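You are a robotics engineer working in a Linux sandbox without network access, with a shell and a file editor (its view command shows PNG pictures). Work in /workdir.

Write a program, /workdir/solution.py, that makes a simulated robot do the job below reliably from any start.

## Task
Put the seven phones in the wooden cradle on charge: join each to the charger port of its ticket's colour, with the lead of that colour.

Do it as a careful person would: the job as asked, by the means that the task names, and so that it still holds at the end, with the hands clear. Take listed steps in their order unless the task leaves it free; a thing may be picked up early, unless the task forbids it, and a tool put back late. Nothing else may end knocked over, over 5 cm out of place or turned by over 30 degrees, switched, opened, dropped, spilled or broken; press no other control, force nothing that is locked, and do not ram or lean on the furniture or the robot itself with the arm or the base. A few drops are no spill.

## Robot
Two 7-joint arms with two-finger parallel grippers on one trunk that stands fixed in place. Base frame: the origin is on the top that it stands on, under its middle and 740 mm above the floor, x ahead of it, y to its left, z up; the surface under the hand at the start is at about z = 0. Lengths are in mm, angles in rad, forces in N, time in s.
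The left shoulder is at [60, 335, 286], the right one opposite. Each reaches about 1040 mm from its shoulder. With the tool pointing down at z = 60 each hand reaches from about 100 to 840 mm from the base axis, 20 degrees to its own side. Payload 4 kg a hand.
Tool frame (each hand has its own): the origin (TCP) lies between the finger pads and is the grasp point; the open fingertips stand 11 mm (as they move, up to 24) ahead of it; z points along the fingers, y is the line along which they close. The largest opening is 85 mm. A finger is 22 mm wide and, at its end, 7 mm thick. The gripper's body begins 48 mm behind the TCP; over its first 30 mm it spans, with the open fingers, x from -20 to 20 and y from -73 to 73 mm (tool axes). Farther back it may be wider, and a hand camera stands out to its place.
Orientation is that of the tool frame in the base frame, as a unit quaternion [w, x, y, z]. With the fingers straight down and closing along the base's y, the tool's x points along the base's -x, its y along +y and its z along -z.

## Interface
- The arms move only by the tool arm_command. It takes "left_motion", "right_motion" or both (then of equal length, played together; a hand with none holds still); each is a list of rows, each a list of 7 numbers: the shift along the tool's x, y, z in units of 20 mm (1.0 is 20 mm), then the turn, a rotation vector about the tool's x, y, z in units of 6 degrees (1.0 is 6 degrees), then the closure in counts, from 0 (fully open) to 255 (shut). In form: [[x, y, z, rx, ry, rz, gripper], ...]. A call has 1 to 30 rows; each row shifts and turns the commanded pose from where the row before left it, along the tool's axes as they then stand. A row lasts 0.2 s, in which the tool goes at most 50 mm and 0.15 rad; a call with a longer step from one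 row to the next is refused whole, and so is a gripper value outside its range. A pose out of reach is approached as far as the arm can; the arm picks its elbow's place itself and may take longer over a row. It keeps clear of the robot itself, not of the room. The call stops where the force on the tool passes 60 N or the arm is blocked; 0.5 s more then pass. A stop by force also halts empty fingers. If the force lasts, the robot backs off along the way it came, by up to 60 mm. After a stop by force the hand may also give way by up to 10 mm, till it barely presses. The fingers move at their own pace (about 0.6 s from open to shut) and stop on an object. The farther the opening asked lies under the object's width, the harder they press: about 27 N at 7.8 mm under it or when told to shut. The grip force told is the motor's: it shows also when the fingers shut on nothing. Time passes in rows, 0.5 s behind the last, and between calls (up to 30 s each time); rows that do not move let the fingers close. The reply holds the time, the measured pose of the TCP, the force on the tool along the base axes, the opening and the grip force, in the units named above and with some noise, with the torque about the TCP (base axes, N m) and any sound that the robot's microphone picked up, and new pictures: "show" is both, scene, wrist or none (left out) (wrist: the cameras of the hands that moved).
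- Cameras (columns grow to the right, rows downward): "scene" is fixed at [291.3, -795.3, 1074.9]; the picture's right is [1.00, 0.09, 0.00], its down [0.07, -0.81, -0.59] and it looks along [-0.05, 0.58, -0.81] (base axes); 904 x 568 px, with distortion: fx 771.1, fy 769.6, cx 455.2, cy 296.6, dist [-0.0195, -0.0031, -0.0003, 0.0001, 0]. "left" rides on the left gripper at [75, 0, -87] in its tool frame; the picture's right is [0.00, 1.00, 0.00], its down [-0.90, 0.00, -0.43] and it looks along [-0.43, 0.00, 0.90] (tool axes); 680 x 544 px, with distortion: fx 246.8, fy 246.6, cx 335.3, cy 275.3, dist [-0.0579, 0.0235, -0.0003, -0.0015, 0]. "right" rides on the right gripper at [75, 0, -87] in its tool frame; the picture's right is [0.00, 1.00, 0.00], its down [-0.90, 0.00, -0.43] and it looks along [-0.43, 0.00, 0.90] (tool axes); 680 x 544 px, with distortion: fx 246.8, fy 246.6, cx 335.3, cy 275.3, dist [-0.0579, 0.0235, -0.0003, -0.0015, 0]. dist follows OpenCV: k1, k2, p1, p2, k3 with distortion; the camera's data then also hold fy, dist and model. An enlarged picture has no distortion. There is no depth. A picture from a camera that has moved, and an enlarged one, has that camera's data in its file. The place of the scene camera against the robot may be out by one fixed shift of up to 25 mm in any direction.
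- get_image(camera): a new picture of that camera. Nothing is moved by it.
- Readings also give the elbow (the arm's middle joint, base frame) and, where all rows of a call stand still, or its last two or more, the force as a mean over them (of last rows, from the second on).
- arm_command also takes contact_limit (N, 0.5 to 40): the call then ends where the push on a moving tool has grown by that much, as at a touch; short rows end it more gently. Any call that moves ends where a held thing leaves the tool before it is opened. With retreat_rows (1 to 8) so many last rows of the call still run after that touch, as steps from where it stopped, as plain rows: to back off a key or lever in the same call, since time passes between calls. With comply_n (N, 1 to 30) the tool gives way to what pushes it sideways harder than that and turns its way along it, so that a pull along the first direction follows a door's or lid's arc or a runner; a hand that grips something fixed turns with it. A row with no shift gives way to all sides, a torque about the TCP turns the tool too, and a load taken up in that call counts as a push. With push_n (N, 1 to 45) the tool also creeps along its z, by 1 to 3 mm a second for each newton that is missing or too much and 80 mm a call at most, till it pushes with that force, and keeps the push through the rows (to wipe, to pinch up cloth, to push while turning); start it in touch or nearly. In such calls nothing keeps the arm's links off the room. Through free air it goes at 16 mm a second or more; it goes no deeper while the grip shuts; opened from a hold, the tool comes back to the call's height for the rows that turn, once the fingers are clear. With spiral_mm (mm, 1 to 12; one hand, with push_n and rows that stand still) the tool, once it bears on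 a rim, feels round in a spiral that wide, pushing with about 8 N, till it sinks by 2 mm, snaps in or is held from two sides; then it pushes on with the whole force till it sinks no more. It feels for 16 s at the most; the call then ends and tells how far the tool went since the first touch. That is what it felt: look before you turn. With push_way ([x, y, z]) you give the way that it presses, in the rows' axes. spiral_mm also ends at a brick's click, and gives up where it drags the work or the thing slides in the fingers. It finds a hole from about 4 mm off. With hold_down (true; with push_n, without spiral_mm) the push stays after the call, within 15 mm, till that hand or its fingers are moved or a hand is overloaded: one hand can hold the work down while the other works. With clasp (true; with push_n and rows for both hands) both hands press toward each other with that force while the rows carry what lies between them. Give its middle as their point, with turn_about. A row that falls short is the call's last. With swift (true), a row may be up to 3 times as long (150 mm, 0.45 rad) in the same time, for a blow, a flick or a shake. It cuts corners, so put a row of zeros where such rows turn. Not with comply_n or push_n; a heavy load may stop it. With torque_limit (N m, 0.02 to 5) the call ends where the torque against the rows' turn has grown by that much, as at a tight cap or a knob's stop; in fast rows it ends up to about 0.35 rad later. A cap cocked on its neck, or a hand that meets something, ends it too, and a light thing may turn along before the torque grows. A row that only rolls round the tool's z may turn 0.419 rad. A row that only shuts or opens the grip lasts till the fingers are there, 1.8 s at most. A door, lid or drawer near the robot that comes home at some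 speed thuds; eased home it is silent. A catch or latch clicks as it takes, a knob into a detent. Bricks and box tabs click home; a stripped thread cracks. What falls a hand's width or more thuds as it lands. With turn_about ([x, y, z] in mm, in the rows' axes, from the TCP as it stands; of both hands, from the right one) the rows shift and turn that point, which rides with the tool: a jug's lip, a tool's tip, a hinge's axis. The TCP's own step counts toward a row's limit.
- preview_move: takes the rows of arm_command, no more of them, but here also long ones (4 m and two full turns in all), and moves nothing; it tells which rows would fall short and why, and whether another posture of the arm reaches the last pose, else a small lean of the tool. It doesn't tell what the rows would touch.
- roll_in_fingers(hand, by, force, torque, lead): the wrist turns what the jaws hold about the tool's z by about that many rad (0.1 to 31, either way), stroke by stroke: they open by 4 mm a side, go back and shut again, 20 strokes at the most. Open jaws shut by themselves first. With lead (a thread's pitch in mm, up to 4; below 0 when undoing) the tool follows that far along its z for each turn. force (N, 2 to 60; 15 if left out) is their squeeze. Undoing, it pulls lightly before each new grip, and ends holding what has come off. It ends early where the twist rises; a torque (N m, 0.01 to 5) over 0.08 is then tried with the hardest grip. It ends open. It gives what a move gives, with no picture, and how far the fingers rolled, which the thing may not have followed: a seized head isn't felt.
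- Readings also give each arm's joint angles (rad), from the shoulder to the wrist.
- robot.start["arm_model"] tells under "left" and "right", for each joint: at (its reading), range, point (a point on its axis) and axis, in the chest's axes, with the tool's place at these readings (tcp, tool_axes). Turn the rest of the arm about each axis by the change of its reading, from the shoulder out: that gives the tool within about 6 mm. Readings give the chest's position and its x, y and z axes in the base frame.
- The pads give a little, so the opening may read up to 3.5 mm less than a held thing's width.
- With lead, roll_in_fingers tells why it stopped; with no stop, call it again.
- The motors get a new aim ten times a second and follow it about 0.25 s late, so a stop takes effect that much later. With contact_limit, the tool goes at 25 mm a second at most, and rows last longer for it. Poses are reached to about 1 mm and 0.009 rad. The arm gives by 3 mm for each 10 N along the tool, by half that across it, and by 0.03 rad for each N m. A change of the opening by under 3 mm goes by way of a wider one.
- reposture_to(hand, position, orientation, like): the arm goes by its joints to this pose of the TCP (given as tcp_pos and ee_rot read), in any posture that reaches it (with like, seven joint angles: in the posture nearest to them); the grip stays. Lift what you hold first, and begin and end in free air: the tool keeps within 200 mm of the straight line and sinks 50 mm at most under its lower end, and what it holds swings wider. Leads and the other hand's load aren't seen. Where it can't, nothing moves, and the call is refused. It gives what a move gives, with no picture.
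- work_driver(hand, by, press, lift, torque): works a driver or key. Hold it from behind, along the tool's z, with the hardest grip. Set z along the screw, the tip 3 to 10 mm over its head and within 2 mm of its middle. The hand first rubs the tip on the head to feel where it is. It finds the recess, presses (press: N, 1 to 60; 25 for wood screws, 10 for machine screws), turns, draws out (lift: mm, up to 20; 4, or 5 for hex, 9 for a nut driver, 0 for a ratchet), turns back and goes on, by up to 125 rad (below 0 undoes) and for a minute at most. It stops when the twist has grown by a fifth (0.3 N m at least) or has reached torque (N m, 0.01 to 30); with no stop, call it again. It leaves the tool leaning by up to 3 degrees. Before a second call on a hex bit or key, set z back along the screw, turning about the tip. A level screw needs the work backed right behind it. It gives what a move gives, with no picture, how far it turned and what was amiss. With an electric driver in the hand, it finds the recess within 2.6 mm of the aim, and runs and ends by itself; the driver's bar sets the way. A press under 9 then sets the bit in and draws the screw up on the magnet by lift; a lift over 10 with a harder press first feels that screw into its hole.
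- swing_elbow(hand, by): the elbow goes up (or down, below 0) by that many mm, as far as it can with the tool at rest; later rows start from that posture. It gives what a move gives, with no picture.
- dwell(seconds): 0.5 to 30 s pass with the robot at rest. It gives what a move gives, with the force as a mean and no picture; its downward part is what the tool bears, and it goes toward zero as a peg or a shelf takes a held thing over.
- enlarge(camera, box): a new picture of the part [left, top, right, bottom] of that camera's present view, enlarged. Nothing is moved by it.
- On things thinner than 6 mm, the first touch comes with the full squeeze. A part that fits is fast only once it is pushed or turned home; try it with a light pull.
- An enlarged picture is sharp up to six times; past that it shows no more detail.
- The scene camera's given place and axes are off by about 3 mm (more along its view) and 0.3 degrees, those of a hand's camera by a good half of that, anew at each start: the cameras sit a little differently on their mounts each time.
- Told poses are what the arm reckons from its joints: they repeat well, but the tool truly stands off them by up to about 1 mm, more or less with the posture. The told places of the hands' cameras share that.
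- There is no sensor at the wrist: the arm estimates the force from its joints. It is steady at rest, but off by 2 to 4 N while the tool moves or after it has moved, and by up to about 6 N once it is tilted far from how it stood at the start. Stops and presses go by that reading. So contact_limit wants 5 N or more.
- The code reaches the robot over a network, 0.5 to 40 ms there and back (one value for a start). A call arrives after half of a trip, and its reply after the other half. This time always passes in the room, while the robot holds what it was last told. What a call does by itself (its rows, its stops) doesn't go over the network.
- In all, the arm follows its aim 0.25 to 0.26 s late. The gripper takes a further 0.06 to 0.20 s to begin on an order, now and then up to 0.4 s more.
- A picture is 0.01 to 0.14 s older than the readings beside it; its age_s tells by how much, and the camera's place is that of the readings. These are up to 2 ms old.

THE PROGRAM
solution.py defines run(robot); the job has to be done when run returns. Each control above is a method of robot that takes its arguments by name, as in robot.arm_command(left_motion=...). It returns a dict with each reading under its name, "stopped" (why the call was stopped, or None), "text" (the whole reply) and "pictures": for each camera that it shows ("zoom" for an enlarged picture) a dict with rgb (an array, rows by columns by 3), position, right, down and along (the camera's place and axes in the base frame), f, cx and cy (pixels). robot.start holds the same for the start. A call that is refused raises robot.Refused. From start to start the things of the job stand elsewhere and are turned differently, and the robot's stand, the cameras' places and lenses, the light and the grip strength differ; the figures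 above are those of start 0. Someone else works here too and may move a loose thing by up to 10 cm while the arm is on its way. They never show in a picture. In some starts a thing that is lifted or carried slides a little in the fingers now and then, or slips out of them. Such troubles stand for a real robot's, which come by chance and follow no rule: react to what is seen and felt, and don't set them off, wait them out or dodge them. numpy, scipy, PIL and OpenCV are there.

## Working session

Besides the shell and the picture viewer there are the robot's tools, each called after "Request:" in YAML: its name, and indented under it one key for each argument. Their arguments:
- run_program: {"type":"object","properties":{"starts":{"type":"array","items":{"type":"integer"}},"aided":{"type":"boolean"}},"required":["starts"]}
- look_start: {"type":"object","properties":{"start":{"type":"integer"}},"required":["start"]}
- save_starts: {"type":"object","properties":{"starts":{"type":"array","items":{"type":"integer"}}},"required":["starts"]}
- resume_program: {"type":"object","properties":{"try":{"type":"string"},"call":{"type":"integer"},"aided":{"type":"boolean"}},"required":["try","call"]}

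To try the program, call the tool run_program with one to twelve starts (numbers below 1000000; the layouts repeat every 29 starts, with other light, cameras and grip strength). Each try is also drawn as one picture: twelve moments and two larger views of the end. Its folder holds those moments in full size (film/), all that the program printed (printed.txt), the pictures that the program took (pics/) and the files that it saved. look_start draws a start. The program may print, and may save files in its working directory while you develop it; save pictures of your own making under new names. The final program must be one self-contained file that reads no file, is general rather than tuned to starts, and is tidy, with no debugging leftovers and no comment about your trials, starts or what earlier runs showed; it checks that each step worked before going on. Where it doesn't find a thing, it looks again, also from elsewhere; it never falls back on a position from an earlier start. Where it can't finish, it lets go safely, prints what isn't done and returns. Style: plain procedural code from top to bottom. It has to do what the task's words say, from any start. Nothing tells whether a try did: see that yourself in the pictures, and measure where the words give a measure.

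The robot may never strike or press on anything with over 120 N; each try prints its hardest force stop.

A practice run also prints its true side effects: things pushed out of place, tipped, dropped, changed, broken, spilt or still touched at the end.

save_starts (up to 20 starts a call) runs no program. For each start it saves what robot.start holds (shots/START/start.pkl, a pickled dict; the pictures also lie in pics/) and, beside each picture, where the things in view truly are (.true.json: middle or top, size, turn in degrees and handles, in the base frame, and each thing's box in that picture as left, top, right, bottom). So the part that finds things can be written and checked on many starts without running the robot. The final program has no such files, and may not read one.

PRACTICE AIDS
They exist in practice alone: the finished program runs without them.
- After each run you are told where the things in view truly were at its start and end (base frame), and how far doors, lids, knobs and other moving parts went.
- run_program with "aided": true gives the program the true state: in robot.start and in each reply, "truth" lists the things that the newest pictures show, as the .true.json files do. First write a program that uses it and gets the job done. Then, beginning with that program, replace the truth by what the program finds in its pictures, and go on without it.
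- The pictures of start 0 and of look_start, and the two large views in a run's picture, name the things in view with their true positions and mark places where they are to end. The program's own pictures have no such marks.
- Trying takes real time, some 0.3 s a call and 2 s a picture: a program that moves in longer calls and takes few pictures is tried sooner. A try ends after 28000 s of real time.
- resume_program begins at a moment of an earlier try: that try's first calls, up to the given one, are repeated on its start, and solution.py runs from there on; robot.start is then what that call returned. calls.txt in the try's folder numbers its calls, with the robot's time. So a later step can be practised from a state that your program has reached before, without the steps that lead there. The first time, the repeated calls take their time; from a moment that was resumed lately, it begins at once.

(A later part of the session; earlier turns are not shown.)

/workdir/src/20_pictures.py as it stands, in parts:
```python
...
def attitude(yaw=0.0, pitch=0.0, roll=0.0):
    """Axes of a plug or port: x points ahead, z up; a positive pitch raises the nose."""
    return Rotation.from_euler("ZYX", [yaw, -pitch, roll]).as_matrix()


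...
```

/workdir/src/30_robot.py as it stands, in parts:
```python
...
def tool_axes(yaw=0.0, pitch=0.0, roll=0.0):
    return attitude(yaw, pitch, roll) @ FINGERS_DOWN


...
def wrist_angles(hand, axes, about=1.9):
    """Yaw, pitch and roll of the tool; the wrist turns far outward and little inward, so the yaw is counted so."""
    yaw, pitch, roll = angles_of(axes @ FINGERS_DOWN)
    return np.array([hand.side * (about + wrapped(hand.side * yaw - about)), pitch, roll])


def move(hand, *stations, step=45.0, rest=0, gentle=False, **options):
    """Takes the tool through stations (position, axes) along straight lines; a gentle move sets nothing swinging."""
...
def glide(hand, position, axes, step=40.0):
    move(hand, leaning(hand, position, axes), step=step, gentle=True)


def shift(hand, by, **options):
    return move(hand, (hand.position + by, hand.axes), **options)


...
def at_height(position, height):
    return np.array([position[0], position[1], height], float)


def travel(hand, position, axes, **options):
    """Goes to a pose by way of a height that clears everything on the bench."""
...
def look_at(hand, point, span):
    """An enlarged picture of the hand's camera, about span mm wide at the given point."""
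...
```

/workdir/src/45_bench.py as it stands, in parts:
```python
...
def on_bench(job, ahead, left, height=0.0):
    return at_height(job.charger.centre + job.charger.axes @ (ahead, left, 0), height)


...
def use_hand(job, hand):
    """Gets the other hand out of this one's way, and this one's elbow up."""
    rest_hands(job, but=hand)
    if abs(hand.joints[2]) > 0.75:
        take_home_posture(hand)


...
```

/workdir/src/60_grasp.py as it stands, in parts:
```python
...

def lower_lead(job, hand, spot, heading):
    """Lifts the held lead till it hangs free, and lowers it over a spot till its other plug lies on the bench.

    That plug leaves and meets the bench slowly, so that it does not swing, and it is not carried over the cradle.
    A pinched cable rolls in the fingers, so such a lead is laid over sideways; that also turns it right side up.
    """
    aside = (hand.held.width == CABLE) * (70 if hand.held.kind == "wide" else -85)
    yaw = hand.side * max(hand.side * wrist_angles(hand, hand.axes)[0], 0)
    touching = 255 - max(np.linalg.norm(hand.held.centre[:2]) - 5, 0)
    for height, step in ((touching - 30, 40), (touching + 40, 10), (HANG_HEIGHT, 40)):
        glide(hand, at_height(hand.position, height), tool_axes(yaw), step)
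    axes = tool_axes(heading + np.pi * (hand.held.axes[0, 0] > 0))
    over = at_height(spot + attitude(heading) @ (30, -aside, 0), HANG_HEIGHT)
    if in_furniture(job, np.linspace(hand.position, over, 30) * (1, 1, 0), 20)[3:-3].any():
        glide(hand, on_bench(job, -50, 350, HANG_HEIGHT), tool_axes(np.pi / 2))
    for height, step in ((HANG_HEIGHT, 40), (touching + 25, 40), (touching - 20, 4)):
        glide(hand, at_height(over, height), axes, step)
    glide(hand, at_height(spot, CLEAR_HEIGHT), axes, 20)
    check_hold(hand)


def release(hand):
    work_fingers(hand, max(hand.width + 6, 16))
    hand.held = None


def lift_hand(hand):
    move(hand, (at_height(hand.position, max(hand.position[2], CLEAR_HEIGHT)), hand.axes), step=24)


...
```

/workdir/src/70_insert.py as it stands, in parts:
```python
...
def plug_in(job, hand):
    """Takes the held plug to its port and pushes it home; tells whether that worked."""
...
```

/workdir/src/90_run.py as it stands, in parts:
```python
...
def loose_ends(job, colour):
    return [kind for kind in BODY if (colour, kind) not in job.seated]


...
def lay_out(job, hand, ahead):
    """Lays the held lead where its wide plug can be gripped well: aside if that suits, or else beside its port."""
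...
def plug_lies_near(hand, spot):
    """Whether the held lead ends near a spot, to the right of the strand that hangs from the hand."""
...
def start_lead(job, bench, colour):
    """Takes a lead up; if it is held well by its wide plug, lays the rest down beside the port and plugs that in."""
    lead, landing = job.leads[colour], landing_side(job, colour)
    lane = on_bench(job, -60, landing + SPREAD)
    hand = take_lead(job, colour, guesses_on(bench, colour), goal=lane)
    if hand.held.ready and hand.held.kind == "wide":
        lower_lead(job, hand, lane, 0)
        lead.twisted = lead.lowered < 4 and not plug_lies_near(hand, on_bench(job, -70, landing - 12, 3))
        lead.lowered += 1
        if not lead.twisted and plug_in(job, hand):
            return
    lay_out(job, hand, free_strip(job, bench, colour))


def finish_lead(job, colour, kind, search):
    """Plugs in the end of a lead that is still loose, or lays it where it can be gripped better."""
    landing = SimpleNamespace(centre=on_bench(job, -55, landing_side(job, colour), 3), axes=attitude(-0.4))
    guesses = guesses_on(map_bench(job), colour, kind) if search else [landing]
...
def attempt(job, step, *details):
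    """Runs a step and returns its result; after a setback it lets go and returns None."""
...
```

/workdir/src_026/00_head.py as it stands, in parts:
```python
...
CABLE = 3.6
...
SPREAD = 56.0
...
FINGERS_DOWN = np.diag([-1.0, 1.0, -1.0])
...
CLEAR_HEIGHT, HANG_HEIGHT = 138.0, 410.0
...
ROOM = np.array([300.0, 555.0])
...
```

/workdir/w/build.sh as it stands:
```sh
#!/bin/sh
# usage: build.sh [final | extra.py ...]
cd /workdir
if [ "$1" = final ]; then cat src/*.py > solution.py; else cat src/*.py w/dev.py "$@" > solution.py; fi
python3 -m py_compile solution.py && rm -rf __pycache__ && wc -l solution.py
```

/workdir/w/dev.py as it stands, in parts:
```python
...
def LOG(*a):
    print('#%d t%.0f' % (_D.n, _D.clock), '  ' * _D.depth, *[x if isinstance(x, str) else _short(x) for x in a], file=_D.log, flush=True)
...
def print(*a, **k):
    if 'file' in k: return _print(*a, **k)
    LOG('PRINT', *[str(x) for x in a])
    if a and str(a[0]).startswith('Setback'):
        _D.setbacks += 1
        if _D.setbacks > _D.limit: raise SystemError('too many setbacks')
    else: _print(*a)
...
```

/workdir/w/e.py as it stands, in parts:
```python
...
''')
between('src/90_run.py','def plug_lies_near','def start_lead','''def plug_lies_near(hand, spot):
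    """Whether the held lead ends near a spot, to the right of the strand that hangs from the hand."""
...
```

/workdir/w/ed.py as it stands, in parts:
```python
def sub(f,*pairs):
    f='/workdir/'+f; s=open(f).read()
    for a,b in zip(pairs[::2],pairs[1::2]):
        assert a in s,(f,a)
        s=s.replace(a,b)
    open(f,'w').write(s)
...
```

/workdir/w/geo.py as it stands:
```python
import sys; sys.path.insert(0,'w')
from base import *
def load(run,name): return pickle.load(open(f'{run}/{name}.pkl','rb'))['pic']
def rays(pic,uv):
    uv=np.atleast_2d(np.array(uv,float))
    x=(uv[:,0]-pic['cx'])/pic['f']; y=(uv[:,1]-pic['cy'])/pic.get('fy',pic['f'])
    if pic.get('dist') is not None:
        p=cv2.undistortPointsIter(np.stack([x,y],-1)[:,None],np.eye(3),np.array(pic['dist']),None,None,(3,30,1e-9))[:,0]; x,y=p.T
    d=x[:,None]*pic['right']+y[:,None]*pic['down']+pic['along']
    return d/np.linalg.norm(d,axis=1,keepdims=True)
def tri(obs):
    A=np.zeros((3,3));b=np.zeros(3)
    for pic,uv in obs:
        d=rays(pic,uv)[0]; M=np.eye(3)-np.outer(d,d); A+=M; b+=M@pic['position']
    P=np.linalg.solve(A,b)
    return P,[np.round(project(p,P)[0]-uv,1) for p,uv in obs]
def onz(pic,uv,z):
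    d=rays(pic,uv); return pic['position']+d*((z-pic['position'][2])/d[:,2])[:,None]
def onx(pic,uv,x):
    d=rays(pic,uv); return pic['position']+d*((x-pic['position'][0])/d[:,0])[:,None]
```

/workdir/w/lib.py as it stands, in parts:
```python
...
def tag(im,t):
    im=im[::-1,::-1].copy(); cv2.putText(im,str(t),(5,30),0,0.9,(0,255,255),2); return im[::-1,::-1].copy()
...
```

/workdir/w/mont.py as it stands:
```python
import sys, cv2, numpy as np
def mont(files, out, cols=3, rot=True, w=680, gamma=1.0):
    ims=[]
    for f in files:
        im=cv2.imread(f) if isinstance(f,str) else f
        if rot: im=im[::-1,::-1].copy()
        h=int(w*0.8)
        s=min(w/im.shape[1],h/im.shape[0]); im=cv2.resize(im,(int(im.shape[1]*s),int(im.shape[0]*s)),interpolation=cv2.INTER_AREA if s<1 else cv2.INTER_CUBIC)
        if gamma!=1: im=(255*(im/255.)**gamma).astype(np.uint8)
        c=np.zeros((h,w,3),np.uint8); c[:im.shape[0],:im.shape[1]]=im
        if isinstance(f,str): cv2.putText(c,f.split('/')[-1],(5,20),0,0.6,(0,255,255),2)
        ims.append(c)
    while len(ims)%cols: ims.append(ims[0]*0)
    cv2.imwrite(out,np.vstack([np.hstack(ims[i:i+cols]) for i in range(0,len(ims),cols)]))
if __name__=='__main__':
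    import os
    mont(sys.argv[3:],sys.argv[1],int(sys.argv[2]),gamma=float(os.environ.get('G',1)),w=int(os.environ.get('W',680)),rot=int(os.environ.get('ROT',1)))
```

View /workdir/w/m.png

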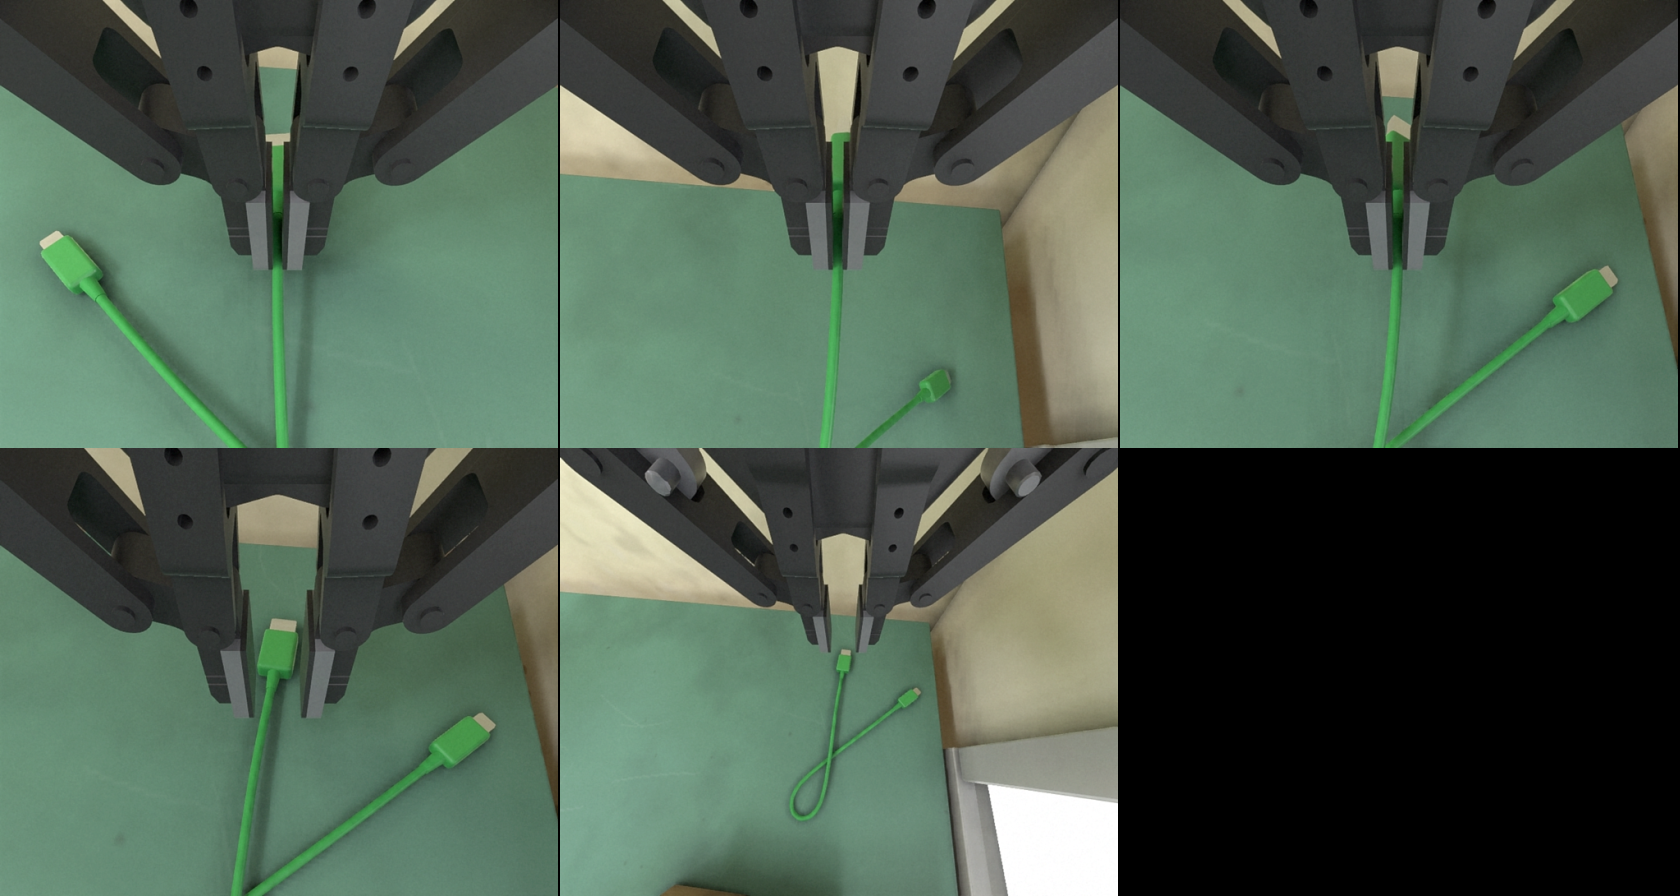

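```bash
cd /workdir && for r in runs/02[2-6]_start*; do n=$(grep -c "plug_lies_near.*False" $r/log.txt); [ $n -gt 0 ] && { echo "== $r"; grep -E "plug_lies_near|>start_lead" $r/log.txt | awk '/start_lead/{c=$NF} /plug_lies_near/{printf "%s:%s(%s) ", c, $NF, $1} END{print ""}'; }; done; cat w/resume.py
```

```text
== runs/022_start102
yellow:True(#98) blue:True(#180) white:True(#235) red:True(#318) purple:False(#376) purple:False(#440) 
== runs/022_start108
yellow:True(#126) blue:False(#226) blue:True(#316) white:True(#370) red:True(#453) purple:True(#509) orange:True(#566) green:True(#622) 
== runs/025_start109
yellow:True(#99) blue:True(#181) white:True(#236) red:True(#320) purple:False(#378) purple:True(#442) orange:True(#502) green:False(#558) green:True(#622) 
== runs/025_start110
yellow:False(#153) yellow:False(#216) yellow:False(#278) yellow:False(#407) 
== runs/025_start118
yellow:True(#100) blue:True(#185) white:True(#240) red:True(#324) purple:True(#381) orange:False(#467) orange:False(#539) orange:True(#606) green:True(#662) 
== runs/026_start124
yellow:True(#97) blue:True(#179) white:True(#234) red:True(#290) purple:True(#376) orange:False(#436) orange:True(#502) green:True(#558) 
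== runs/026_start127
yellow:True(#99) blue:True(#182) white:True(#237) red:True(#382) purple:True(#438) orange:True(#494) green:False(#551) green:False(#615) green:False(#679) green:False(#743) 
== runs/026_start128
yellow:True(#99) blue:True(#184) white:True(#238) red:True(#322) purple:True(#406) orange:False(#463) orange:False(#527) orange:False(#591) orange:True(#629) green:True(#686) 
# usage: resume.py RUN CALL body.py  -> builds solution.py that restores the job as it was at CALL and runs body(job)
from lib import *
import base64,subprocess
run,n,body=sys.argv[1],int(sys.argv[2]),sys.argv[3]
jobs=[r for r in records(run) if r[3] and hasattr(r[3][0],'hands') and r[1]<=n]
r=max(jobs,key=lambda r:r[1]); print('job from',r[0],r[1])
open('/workdir/w/_res.py','w').write('''
import base64 as _b64
def _run(robot):
    job = _pickle.loads(_b64.b64decode(%r))
    pics = {h.name: robot.r.get_image(camera=h.name)["pictures"][h.name] for h in job.hands}
    _D.n = %d + 2; _D.wall = job.charger.centre[1] + 500
    for h in job.hands:
        h.robot, h.lens = robot, pics[h.name]
        take_readings(h, robot.r.dwell(seconds=0.5)); _D.n += 1
    job.setbacks = (Setback, robot.Refused)
    if not hasattr(job, 'leads'): job.leads = {c: SimpleNamespace(steps=0, tries=0, lowered=0, put_aside=0, twisted=False) for c in COLOURS}
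    body(job)
'''%(base64.b64encode(pickle.dumps(r[3][0])).decode(),n)+open(body).read())
subprocess.run(['/workdir/w/build.sh','w/_res.py'])
```

```bash
cd /workdir && cat > w/b2.py <<'E'
def body(job):
    hand = job.hands[0]
    hand.grip = 255
    hand.held = SimpleNamespace(colour='green', kind='wide', width=CABLE, ready=False, centre=np.array([-32.2, 0, 20.2]), axes=FINGERS_DOWN)
    def snap(span=200): look_at(hand, hand.position + hand.axes @ (-10, 0, 24), span)
    shift(hand, 12 * Z, step=6); snap()
    spot = on_bench(job, min(235.8 - 40, ROOM[0] - 80), 405 + (75 - 32))
    heading = np.pi / 2 + 0.1
    aside = 70
    yaw = hand.side * max(hand.side * wrist_angles(hand, hand.axes)[0], 0)
    touching = 255 - max(np.linalg.norm(hand.held.centre[:2]) - 5, 0)
    for height, step in ((touching - 30, 40), (touching + 40, 10), (HANG_HEIGHT, 40)):
        glide(hand, at_height(hand.position, height), tool_axes(yaw), step)
    axes = tool_axes(heading, 0, -0.9)
    over = at_height(spot + attitude(heading) @ (30, -aside, 0), HANG_HEIGHT)
    for height, step in ((HANG_HEIGHT, 40), (touching + 25, 40), (touching - 20, 4)):
        glide(hand, at_height(over, height), axes, step)
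    snap(400)
    glide(hand, at_height(spot, CLEAR_HEIGHT), axes, 20); snap(400)
    move(hand, (at_height(hand.position, 45), axes), step=12, rest=2, contact_limit=8); snap()
    release(hand); snap()
    move(hand, (hand.position - 30 * hand.axes[:, 2], hand.axes), step=12)
    move(hand, (at_height(hand.position, CLEAR_HEIGHT), tool_axes(heading))); snap(400)
E
python3 w/resume.py 026_start127 578 w/b2.py
```

```text
1460 solution.py
job from take_grip 576
```

Request:
resume_program:
  try: "026_start127"
  call: 578

```text
start 127: the program ran to its end; ended at 1045 s after 24 calls; force stops 0; side effects: none; picture: runs/028_start127/film.png
truly, at the start (base frame, mm): blue charging lead middle [253.0, 97.0, 2.0]; blue wide plug middle [348.0, 120.0, 4.0], turned -88.0 degrees; blue narrow plug middle [348.0, 80.0, 4.0], turned -88.0 degrees; yellow charging lead middle [264.0, 275.0, 3.0]; yellow wide plug middle [358.0, 303.0, 4.0], turned -86.0 degrees; yellow narrow plug middle [358.0, 264.0, 4.0], turned -86.0 degrees; red charging lead middle [265.0, 221.0, 3.0]; red wide plug middle [361.0, 215.0, 5.0], turned -106.0 degrees; red narrow plug middle [352.0, 176.0, 4.0], turned -106.0 degrees; white charging lead middle [270.0, -50.0, 2.0]; white wide plug middle [365.0, -27.0, 4.0], turned -89.0 degrees; white narrow plug middle [365.0, -69.0, 4.0], turned -89.0 degrees; green charging lead middle [276.0, -73.0, 6.0]; green wide plug middle [366.0, -101.0, 5.0], turned -113.0 degrees; green narrow plug middle [365.0, -53.0, 5.0], turned -71.0 degrees; purple charging lead middle [272.0, 32.0, 2.0]
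truly, at the end (base frame, mm): blue charging lead middle [345.0, 208.0, 52.0]; blue wide plug middle [388.0, 130.0, 27.0], turned -90.0 degrees; blue narrow plug middle [458.0, 258.0, 73.0], turned -90.0 degrees; yellow charging lead middle [351.0, 153.0, 29.0]; yellow wide plug middle [388.0, 180.0, 26.0], turned -90.0 degrees; yellow narrow plug middle [458.0, 182.0, 73.0], turned -90.0 degrees; red charging lead middle [342.0, 84.0, 58.0]; red wide plug middle [389.0, 30.0, 26.0], turned -90.0 degrees; red narrow plug middle [458.0, 106.0, 73.0], turned -90.0 degrees; white charging lead middle [345.0, 43.0, 27.0]; white wide plug middle [389.0, 80.0, 26.0], turned -90.0 degrees; white narrow plug middle [458.0, 30.0, 73.0], turned -90.0 degrees; green charging lead middle [612.0, 418.0, 4.0]; green wide plug middle [582.0, 514.0, 4.0], turned -168.0 degrees; green narrow plug middle [686.0, 485.0, 4.0], turned 136.0 degrees; purple charging lead middle [339.0, -91.0, 37.0]
```

```bash
cd /workdir && cat > w/last.py <<'E'
from lib import *
# usage: last.py RUN N [cols] : the last N pictures of a run (without the closing scene zoom)
fs=sorted(glob.glob(f'/workdir/runs/{sys.argv[1]}*/pics/*_zoom.png'),key=lambda f:int(os.path.basename(f).split('_')[0]))[:-1][-int(sys.argv[2]):]
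cols=int(sys.argv[3]) if len(sys.argv)>3 else 3
mont([cv2.imread(f) for f in fs],'/workdir/w/m.png',cols,w=1500//cols,gamma=0.85)
E
python3 w/last.py 028 6; tail -8 runs/028_start127/log.txt | cut -c1-200
```

```text
#590 t1028  ELBOW arm_command rel 509 [204.9 539.1 621. ] [665.3 514.7 208.3] j7 2.59 
#591 t1031  ELBOW swing_elbow rel 443 [225.9 472.9 645.1] [665.3 514.4 208.4] j7 1.53 ()
#595 t1039  move left [597.7 477.1  45. ] F [-1.7 -0.4 -0.9] w 3.10 
#601 t1045  END real 94.42 cpu 2.11
```

View /workdir/w/m.png

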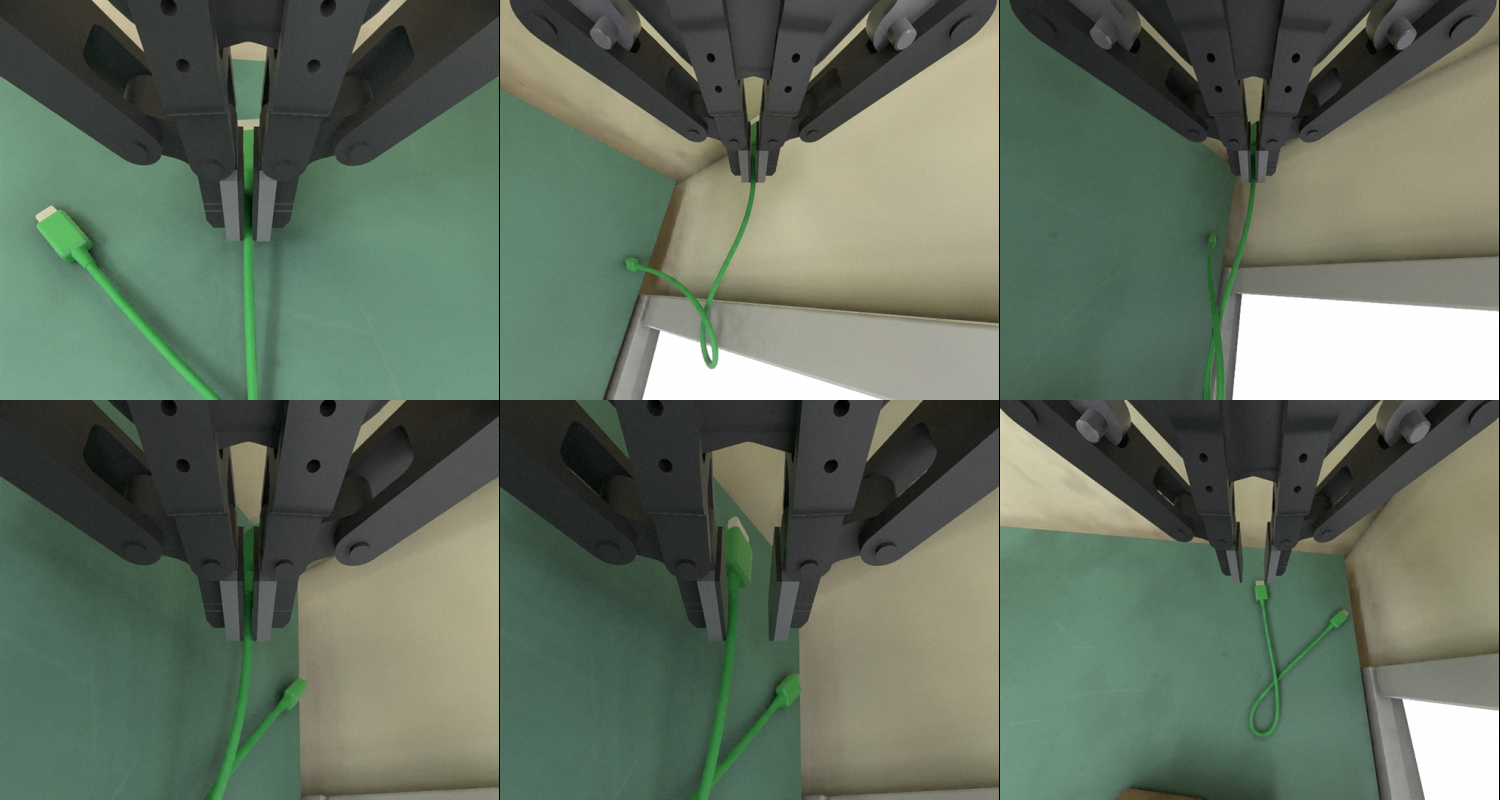

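```bash
cd /workdir && cat w/ed.py && python3 - <<'E'
import sys; sys.path.insert(0,'w')
from ed import *
sub('60_grasp.py','def lower_lead(job, hand, spot, heading):','def lower_lead(job, hand, spot, heading, aside=0):')
sub('60_grasp.py','''    aside = (hand.held.width == CABLE) * (70 if hand.held.kind == "wide" else -85)
''','''    aside += (hand.held.width == CABLE) * (70 if hand.held.kind == "wide" else -85)
''')
sub('90_run.py','''        lower_lead(job, hand, lane, 0)
        lead.twisted = lead.lowered < 4 and not plug_lies_near(hand, on_bench(job, -70, landing - 12, 3))
        lead.lowered += 1
        if not lead.twisted and plug_in(job, hand):
''','''        lead.lowered += 1
        # A lead that stays upside down springs to the left, so it has to be lowered from farther right.
        for aside in (0, 2 * SPREAD) if lead.lowered > 1 else (0,):
            lower_lead(job, hand, lane, 0, aside)
            lead.twisted = lead.lowered < 5 and not plug_lies_near(hand, on_bench(job, -70, landing - 12, 3))
            if not lead.twisted:
                break
        if not lead.twisted and plug_in(job, hand):
''')
E
cat > w/b3.py <<'E'
def body(job):
    hand = job.hands[0]
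    hand.grip = 255
    release(hand); lift_hand(hand)
    lead = job.leads['green']; lead.twisted = False; lead.lowered = 1
    for _ in range(4):
        if loose_ends(job, 'green'): attempt(job, work_on, 'green')
    LOG('pop', [h.heard_pop for h in job.hands])
    hand = job.hands[1]; use_hand(job, hand)
    travel(hand, on_bench(job, -30, -80, 280), tool_axes(), rest=1); look_at(hand, on_bench(job, -50, -80), 450)
E
python3 w/resume.py 026_start127 578 w/b3.py
```

```text
def sub(f,*pairs):
    f='/workdir/'+f; s=open(f).read()
    for a,b in zip(pairs[::2],pairs[1::2]):
        assert a in s,(f,a)
        s=s.replace(a,b)
    open(f,'w').write(s)
def between(f,a,b,new):
    f='/workdir/'+f; s=open(f).read(); i=s.index(a); j=s.index(b,i+1) if b else len(s)
    open(f,'w').write(s[:i]+new+s[j:])
1447 solution.py
job from take_grip 576Traceback (most recent call last):
  File "<stdin>", line 3, in <module>
  File "/workdir/w/ed.py", line 2, in sub
    f='/workdir/'+f; s=open(f).read()
                       ~~~~^^^
FileNotFoundError: [Errno 2] No such file or directory: '/workdir/60_grasp.py'
```

```bash
cd /workdir && python3 - <<'E'
import sys; sys.path.insert(0,'w')
from ed import *
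sub('src/60_grasp.py','def lower_lead(job, hand, spot, heading):','def lower_lead(job, hand, spot, heading, aside=0):')
sub('src/60_grasp.py','''    aside = (hand.held.width == CABLE) * (70 if hand.held.kind == "wide" else -85)
''','''    aside += (hand.held.width == CABLE) * (70 if hand.held.kind == "wide" else -85)
''')
sub('src/90_run.py','''        lower_lead(job, hand, lane, 0)
        lead.twisted = lead.lowered < 4 and not plug_lies_near(hand, on_bench(job, -70, landing - 12, 3))
        lead.lowered += 1
        if not lead.twisted and plug_in(job, hand):
''','''        lead.lowered += 1
        # A lead that stays upside down springs to the left, so it has to be lowered from farther right.
        for aside in (0, 2 * SPREAD) if lead.lowered > 1 else (0,):
            lower_lead(job, hand, lane, 0, aside)
            lead.twisted = lead.lowered < 5 and not plug_lies_near(hand, on_bench(job, -70, landing - 12, 3))
            if not lead.twisted:
                break
        if not lead.twisted and plug_in(job, hand):
''')
E
python3 w/resume.py 026_start127 578 w/b3.py
```

```text
1451 solution.py
job from take_grip 576
```

Request:
resume_program:
  try: "026_start127"
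  call: 578

```text
start 127: the program ran to its end; ended at 1190 s after 112 calls; force stops 0; side effects: none; picture: runs/029_start127/film.png
truly, at the start (base frame, mm): blue charging lead middle [253.0, 97.0, 2.0]; blue wide plug middle [348.0, 120.0, 4.0], turned -88.0 degrees; blue narrow plug middle [348.0, 80.0, 4.0], turned -88.0 degrees; yellow charging lead middle [264.0, 275.0, 3.0]; yellow wide plug middle [358.0, 303.0, 4.0], turned -86.0 degrees; yellow narrow plug middle [358.0, 264.0, 4.0], turned -86.0 degrees; red charging lead middle [265.0, 221.0, 3.0]; red wide plug middle [361.0, 215.0, 5.0], turned -106.0 degrees; red narrow plug middle [352.0, 176.0, 4.0], turned -106.0 degrees; white charging lead middle [270.0, -50.0, 2.0]; white wide plug middle [365.0, -27.0, 4.0], turned -89.0 degrees; white narrow plug middle [365.0, -69.0, 4.0], turned -89.0 degrees; green charging lead middle [276.0, -73.0, 6.0]; green wide plug middle [366.0, -101.0, 5.0], turned -113.0 degrees; green narrow plug middle [365.0, -53.0, 5.0], turned -71.0 degrees; purple charging lead middle [272.0, 32.0, 2.0]
truly, at the end (base frame, mm): blue charging lead middle [345.0, 208.0, 52.0]; blue wide plug middle [388.0, 130.0, 27.0], turned -90.0 degrees; blue narrow plug middle [458.0, 258.0, 73.0], turned -90.0 degrees; yellow charging lead middle [351.0, 153.0, 29.0]; yellow wide plug middle [388.0, 180.0, 26.0], turned -90.0 degrees; yellow narrow plug middle [458.0, 182.0, 73.0], turned -90.0 degrees; red charging lead middle [342.0, 84.0, 58.0]; red wide plug middle [389.0, 30.0, 26.0], turned -90.0 degrees; red narrow plug middle [458.0, 106.0, 73.0], turned -90.0 degrees; white charging lead middle [345.0, 43.0, 27.0]; white wide plug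 middle [389.0, 80.0, 26.0], turned -90.0 degrees; white narrow plug middle [458.0, 30.0, 73.0], turned -90.0 degrees; green charging lead middle [291.0, -155.0, 23.0]; green wide plug middle [388.0, -120.0, 27.0], turned -90.0 degrees; green narrow plug middle [328.0, -247.0, 12.0], turned -89.0 degrees; purple charging lead middle [341.0, -83.0, 30.0]
```

```bash
cd /workdir && python3 w/lg.py 029_start127 578 700 | cut -c1-190
```

```text
#584 >work_on green
#590 >start_lead green
#590 guesses_on = (<green wide [523.0 508.8 3.] ypr[96. -0. 0.] s1.00>, <green narrow [450.0 467.8 3.] ypr[138. -0. 0.] s1.00>, <green narrow [534.0 403.8 3.] ypr[138. -0. 0.] s0.68>)
#596 seen = (<green wide [522.3 510.0 3.8] ypr[97.7 -0.9 1.8] s0.69>)
#596 plan_grip = <[523.0 505.0 24.7] ypr[-97.7 -0. 0.] o23.0 held=<green wide w16.0 rTrue [-5. 0. 20.7] ypr[0. -0. 0.]> room=2.5 s7.20>
#598 move left [522.4 505.2 25.1] F [-1.7 -1.2 -1.2] w 23.60
#599 picked w 16.10
#609 plug_lies_near = False
#617 plug_lies_near = True
#620 way_past_cables = [-0.0 -31.6 -0.]
#622 held <green wide w16.0 rTrue [-4.5 0.1 21.1] ypr[0. -0. 0.]> pic622
#622 port = ([399.4 -119.4 26.], 0.56)
#624 move left [384.1 -120.2 47.2] F [-10.9 -1.5 1.6] w 16.1 heard: snap
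#625 move left [384.2 -120.2 47.2] F [-14.7 -0.9 2.6] w 16.10
#628 plug_in = True
#628 >work_on green
#628 >finish_lead green narrow
#635 seen = ()
#635 PRINT Setback: no plug of the green lead was found that can be gripped
#635 >work_on green
#635 >finish_lead green narrow
#642 guesses_on = [5]
#649 seen = (<green narrow [375.4 -160. 7.3] ypr[-33.7 -0.8 -39.6] s0.63>)
#649 plan_grip = <[348.2 -142.4 26.6] ypr[32. -0. 0.] o10.6 held=<green narrow w3.6 rFalse [-32.3 -0. 19.3] ypr[-0. -0.8 -0.]> room=2.5 s1.86>
#651 move right [347.9 -142.9 26.6] F [0. -0.4 0.1] w 10.80
#652 picked w 2.90
#656 move right [315.8 -231.5 26.1] F [-1.6 -0.3 0.] w 2.90
#658 >work_on green
#658 >finish_lead green narrow
#665 guesses_on = (<green narrow [388.0 -122.1 3.] ypr[0. -0. 0.] s0.87>, <green narrow [330.0 -239.1 3.] ypr[-60. -0. 0.] s0.84>, <green narrow [251.0 -129.1 3.] ypr[162. -0. 0.] s0.72>, <g
#672 seen = ()
#678 seen = (<green narrow [329.3 -237.4 10.5] ypr[-60.7 -16.4 -64.7] s0.45>)
#678 plan_grip = <[311.8 -207.8 42.0] ypr[58.4 -0. 0.] o10.6 held=<green narrow w3.6 rFalse [-34.3 -0. 31.5] ypr[0. -16.4 0.]> room=2.5 s1.84>
#680 move right [312.4 -207.2 42.6] F [-1.9 0. -0.8] w 10.80
#681 picked w 2.90
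#685 move right [313.5 -231.3 27.] F [-1.2 -0.3 0.4] w 2.90
#687 pop (False, False)
#689 END real 355.9 cpu 13.29
```

```bash
cd /workdir && python3 - <<'E'
import sys; sys.path.insert(0,'w')
from lib import *
fs=sorted(glob.glob('/workdir/runs/029_start127/pics/*_zoom.png'),key=lambda f:int(os.path.basename(f).split('_')[0]))
print(len(fs))
idx=[0,5,6,7,8,11,14,17,20,24,26,27]
mont([tag(cv2.imread(fs[i]),i) for i in idx if i<len(fs)],'/workdir/w/m.png',4,w=440,gamma=0.85)
E
```

```text
30
```

View /workdir/w/m.png

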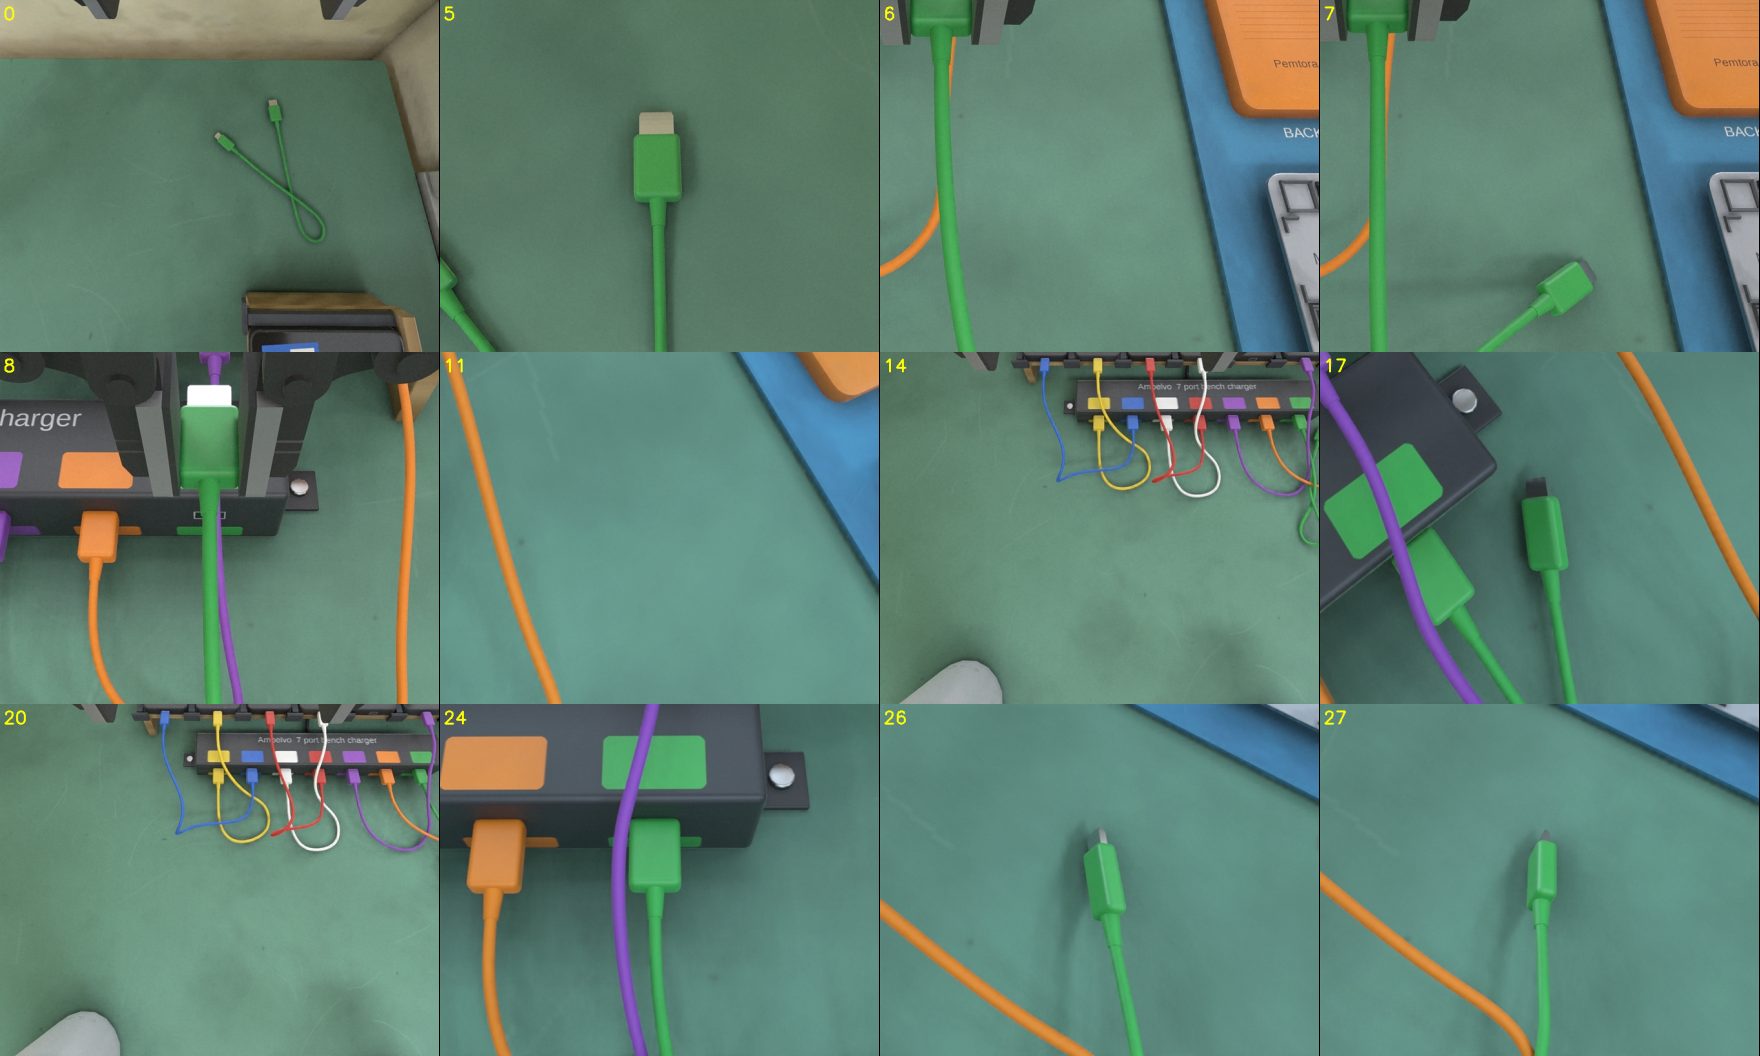

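```bash
cd /workdir && python3 - <<'E'
import sys; sys.path.insert(0,'w')
from ed import *
sub('src/60_grasp.py','def lower_lead(job, hand, spot, heading, aside=0):','def lower_lead(job, hand, spot, heading):')
sub('src/60_grasp.py','''    aside += (hand.held.width == CABLE) * (70 if hand.held.kind == "wide" else -85)
''','''    aside = (hand.held.width == CABLE) * (70 if hand.held.kind == "wide" else -85)
''')
sub('src/90_run.py','''        lead.lowered += 1
        # A lead that stays upside down springs to the left, so it has to be lowered from farther right.
        for aside in (0, 2 * SPREAD) if lead.lowered > 1 else (0,):
            lower_lead(job, hand, lane, 0, aside)
            lead.twisted = lead.lowered < 5 and not plug_lies_near(hand, on_bench(job, -70, landing - 12, 3))
            if not lead.twisted:
                break
        if not lead.twisted and plug_in(job, hand):
''','''        lower_lead(job, hand, lane, 0)
        lead.twisted = lead.lowered < 4 and not plug_lies_near(hand, on_bench(job, -70, landing - 12, 3))
        lead.lowered += 1
        if not lead.twisted and plug_in(job, hand):
''')
E
diff -r src src_026 | head -60; cat w/t_land.py; python3 w/v.py 5 026s127:551,615,679,743,807 025s109:378,442,558,622 026s124:436,502 025s118:467,539,606 022s102:440
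```

```text
diff -r src/20_pictures.py src_026/20_pictures.py
79,81c79
<     top = max(np.percentile(raw[::2, ::2], 99.95), 0.92)
<     clipped = np.clip((raw - np.float32(top - 0.06)) / 0.05, 0, 1) * (raw.min(2, keepdims=True) < 0.73)
<     clipped[..., 1] *= raw[..., 2] < 0.75
---
>     clipped = np.clip((raw - 0.88) / 0.1, 0, 1) * (raw.min(2, keepdims=True) < 0.7)
diff -r src/90_run.py src_026/90_run.py
84,85c84,85
<     """Whether the held lead ends near a spot, to the right of the strand that hangs from the hand."""
<     points = grid(spot, X, Y, np.arange(-70, 62.0), np.arange(-70, 95.0))
---
>     """Whether the free end of the held lead lies near a spot and points ahead, clear of the rest of the lead."""
>     points = patch(spot, 70, 3)
87,89c87,92
<     strands = (mask[:, 1:] > mask[:, :-1]).sum(1)
<     beside = (strands > 1) & mask[:, :120].any(1)
<     return beside.sum() > 20 and not beside[-3:].all()
---
>     count, parts = cv2.connectedComponents(np.uint8(mask))
>     for cells in (points[parts == part] for part in range(1, count)):
>         length, width, _ = np.ptp(cells, axis=0)
>         if len(cells) > 250 and length > 0.4 * width and np.linalg.norm(cells[-1] - spot) < 62:
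>             return True
>     return False
from lib import *
import lib
L=[]
for run in sorted(os.path.basename(r) for p in sys.argv[1:] for r in glob.glob(f'/workdir/runs/{p}_start*')):
    R=records(run); pics={r[1]:r[4] for r in R if r[0]=='pic'}
    for name,n0,n1,a,r in R:
        if name!='plug_lies_near': continue
        p=full(run,pics[n1]); lib.look_at=lambda *x:p
        now=plug_lies_near(*a)
        if now and r: continue
        print(run,n1,r,now)
        im=cv2.resize(bgr(p)[::-1,::-1],(300,240),interpolation=cv2.INTER_AREA)
        cv2.putText(im,f'{run[9:]} {n1} was {int(r)} now {int(now)}',(2,235),0,0.6,(0,255,255),2); L.append(im)
while len(L)%6: L.append(np.zeros_like(L[0]))
cv2.imwrite('/workdir/w/m.png',np.vstack([np.hstack(L[i:i+6]) for i in range(0,len(L),6)]))
```

View /workdir/w/m.png

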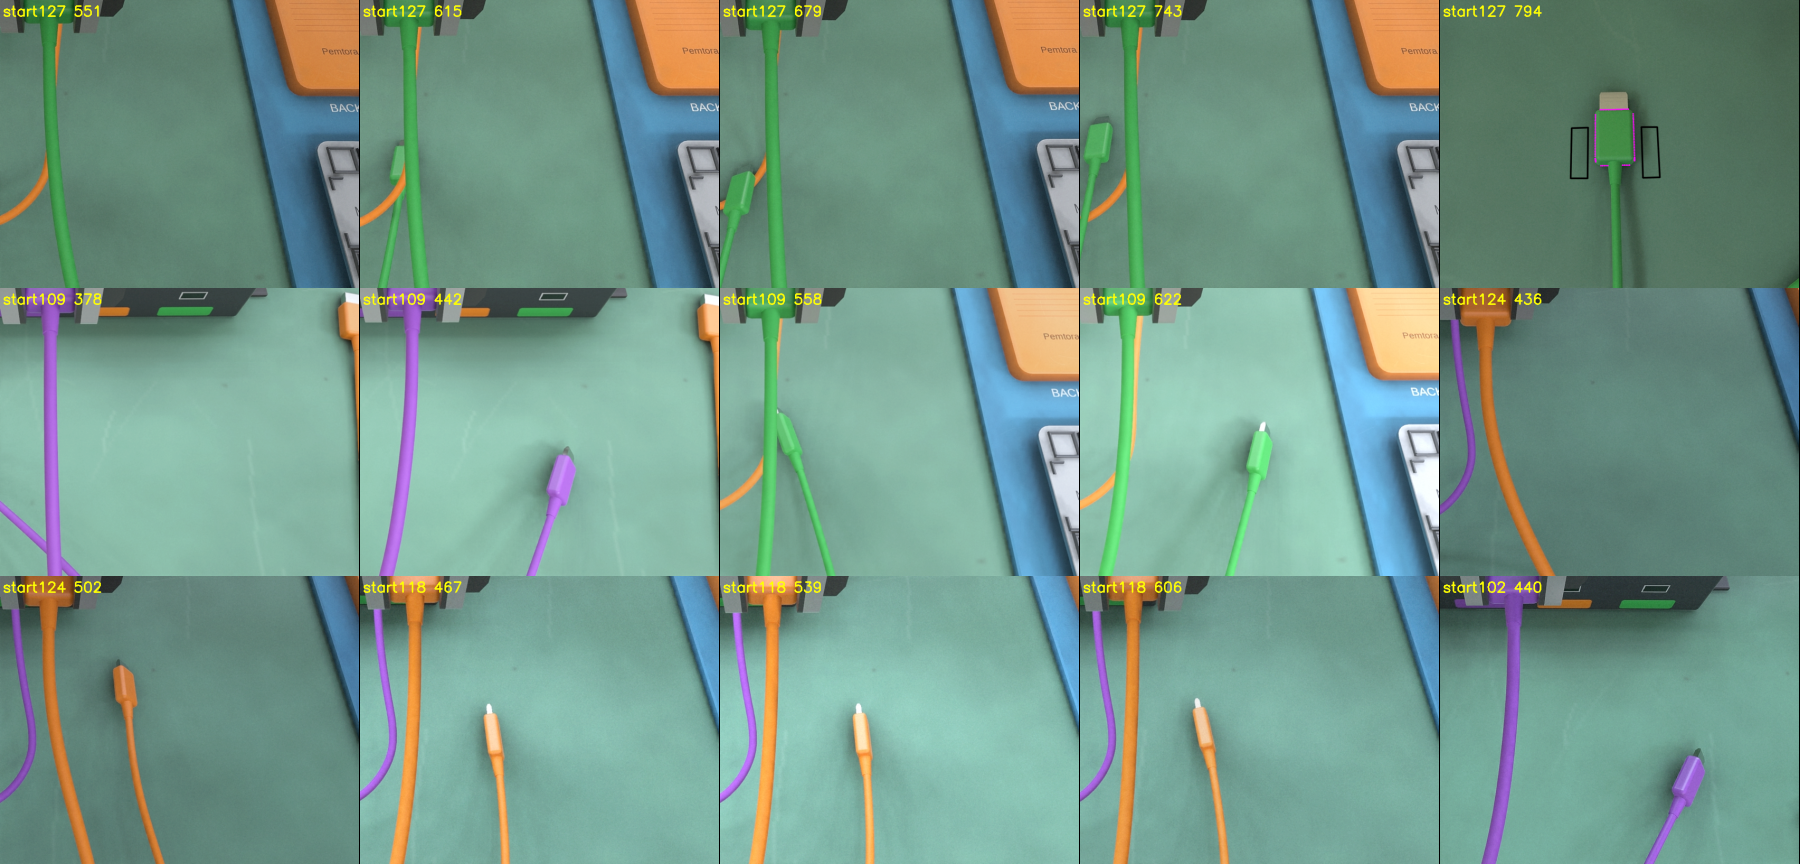

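```bash
cd /workdir && python3 - <<'E'
import sys; sys.path.insert(0,'w')
from ed import *
sub('src/60_grasp.py','def lower_lead(job, hand, spot, heading):','def lower_lead(job, hand, spot, heading, aside=0):')
sub('src/60_grasp.py','''    aside = (hand.held.width == CABLE) * (70 if hand.held.kind == "wide" else -85)
''','''    aside += (hand.held.width == CABLE) * (70 if hand.held.kind == "wide" else -85)
''')
sub('src/90_run.py','''        lower_lead(job, hand, lane, 0)
''','''        lower_lead(job, hand, lane, 0, aside=55 * (lead.lowered > 1))
''')
E
cat > w/b3.py <<'E'
def body(job):
    hand = job.hands[0]
    hand.grip = 255
    hand.held = SimpleNamespace(colour='green', kind='wide', width=CABLE, ready=False, centre=np.array([-32.2, 0, 20.2]), axes=FINGERS_DOWN)
    shift(hand, 12 * Z, step=6)
    lay_out(job, hand, 235.8)
    lead = job.leads['green']; lead.twisted = False; lead.lowered = 2
    for _ in range(4):
        if loose_ends(job, 'green'): attempt(job, work_on, 'green')
    LOG('pop', [h.heard_pop for h in job.hands])
    hand = job.hands[1]; use_hand(job, hand)
    travel(hand, on_bench(job, -30, -80, 280), tool_axes(), rest=1); look_at(hand, on_bench(job, -50, -80), 450)
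E
python3 w/resume.py 026_start127 578 w/b3.py
```

```text
1449 solution.py
job from take_grip 576
```

Request:
resume_program:
  try: "026_start127"
  call: 578

```text
start 127: the program ran to its end; ended at 1135 s after 76 calls; force stops 0; side effects: none; picture: runs/030_start127/film.png
truly, at the start (base frame, mm): blue charging lead middle [253.0, 97.0, 2.0]; blue wide plug middle [348.0, 120.0, 4.0], turned -88.0 degrees; blue narrow plug middle [348.0, 80.0, 4.0], turned -88.0 degrees; yellow charging lead middle [264.0, 275.0, 3.0]; yellow wide plug middle [358.0, 303.0, 4.0], turned -86.0 degrees; yellow narrow plug middle [358.0, 264.0, 4.0], turned -86.0 degrees; red charging lead middle [265.0, 221.0, 3.0]; red wide plug middle [361.0, 215.0, 5.0], turned -106.0 degrees; red narrow plug middle [352.0, 176.0, 4.0], turned -106.0 degrees; white charging lead middle [270.0, -50.0, 2.0]; white wide plug middle [365.0, -27.0, 4.0], turned -89.0 degrees; white narrow plug middle [365.0, -69.0, 4.0], turned -89.0 degrees; green charging lead middle [276.0, -73.0, 6.0]; green wide plug middle [366.0, -101.0, 5.0], turned -113.0 degrees; green narrow plug middle [365.0, -53.0, 5.0], turned -71.0 degrees; purple charging lead middle [272.0, 32.0, 2.0]
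truly, at the end (base frame, mm): blue charging lead middle [345.0, 208.0, 52.0]; blue wide plug middle [388.0, 130.0, 27.0], turned -90.0 degrees; blue narrow plug middle [458.0, 258.0, 73.0], turned -90.0 degrees; yellow charging lead middle [351.0, 153.0, 29.0]; yellow wide plug middle [388.0, 180.0, 26.0], turned -90.0 degrees; yellow narrow plug middle [458.0, 182.0, 73.0], turned -90.0 degrees; red charging lead middle [342.0, 84.0, 58.0]; red wide plug middle [389.0, 30.0, 26.0], turned -90.0 degrees; red narrow plug middle [458.0, 106.0, 73.0], turned -90.0 degrees; white charging lead middle [345.0, 43.0, 27.0]; white wide plug middle [389.0, 80.0, 26.0], turned -90.0 degrees; white narrow plug middle [458.0, 30.0, 73.0], turned -90.0 degrees; green charging lead middle [350.0, -69.0, 68.0]; green wide plug middle [389.0, -120.0, 26.0], turned 90.0 degrees; green narrow plug middle [458.0, -46.0, 73.0], turned 90.0 degrees; purple charging lead middle [341.0, -83.0, 32.0]
```

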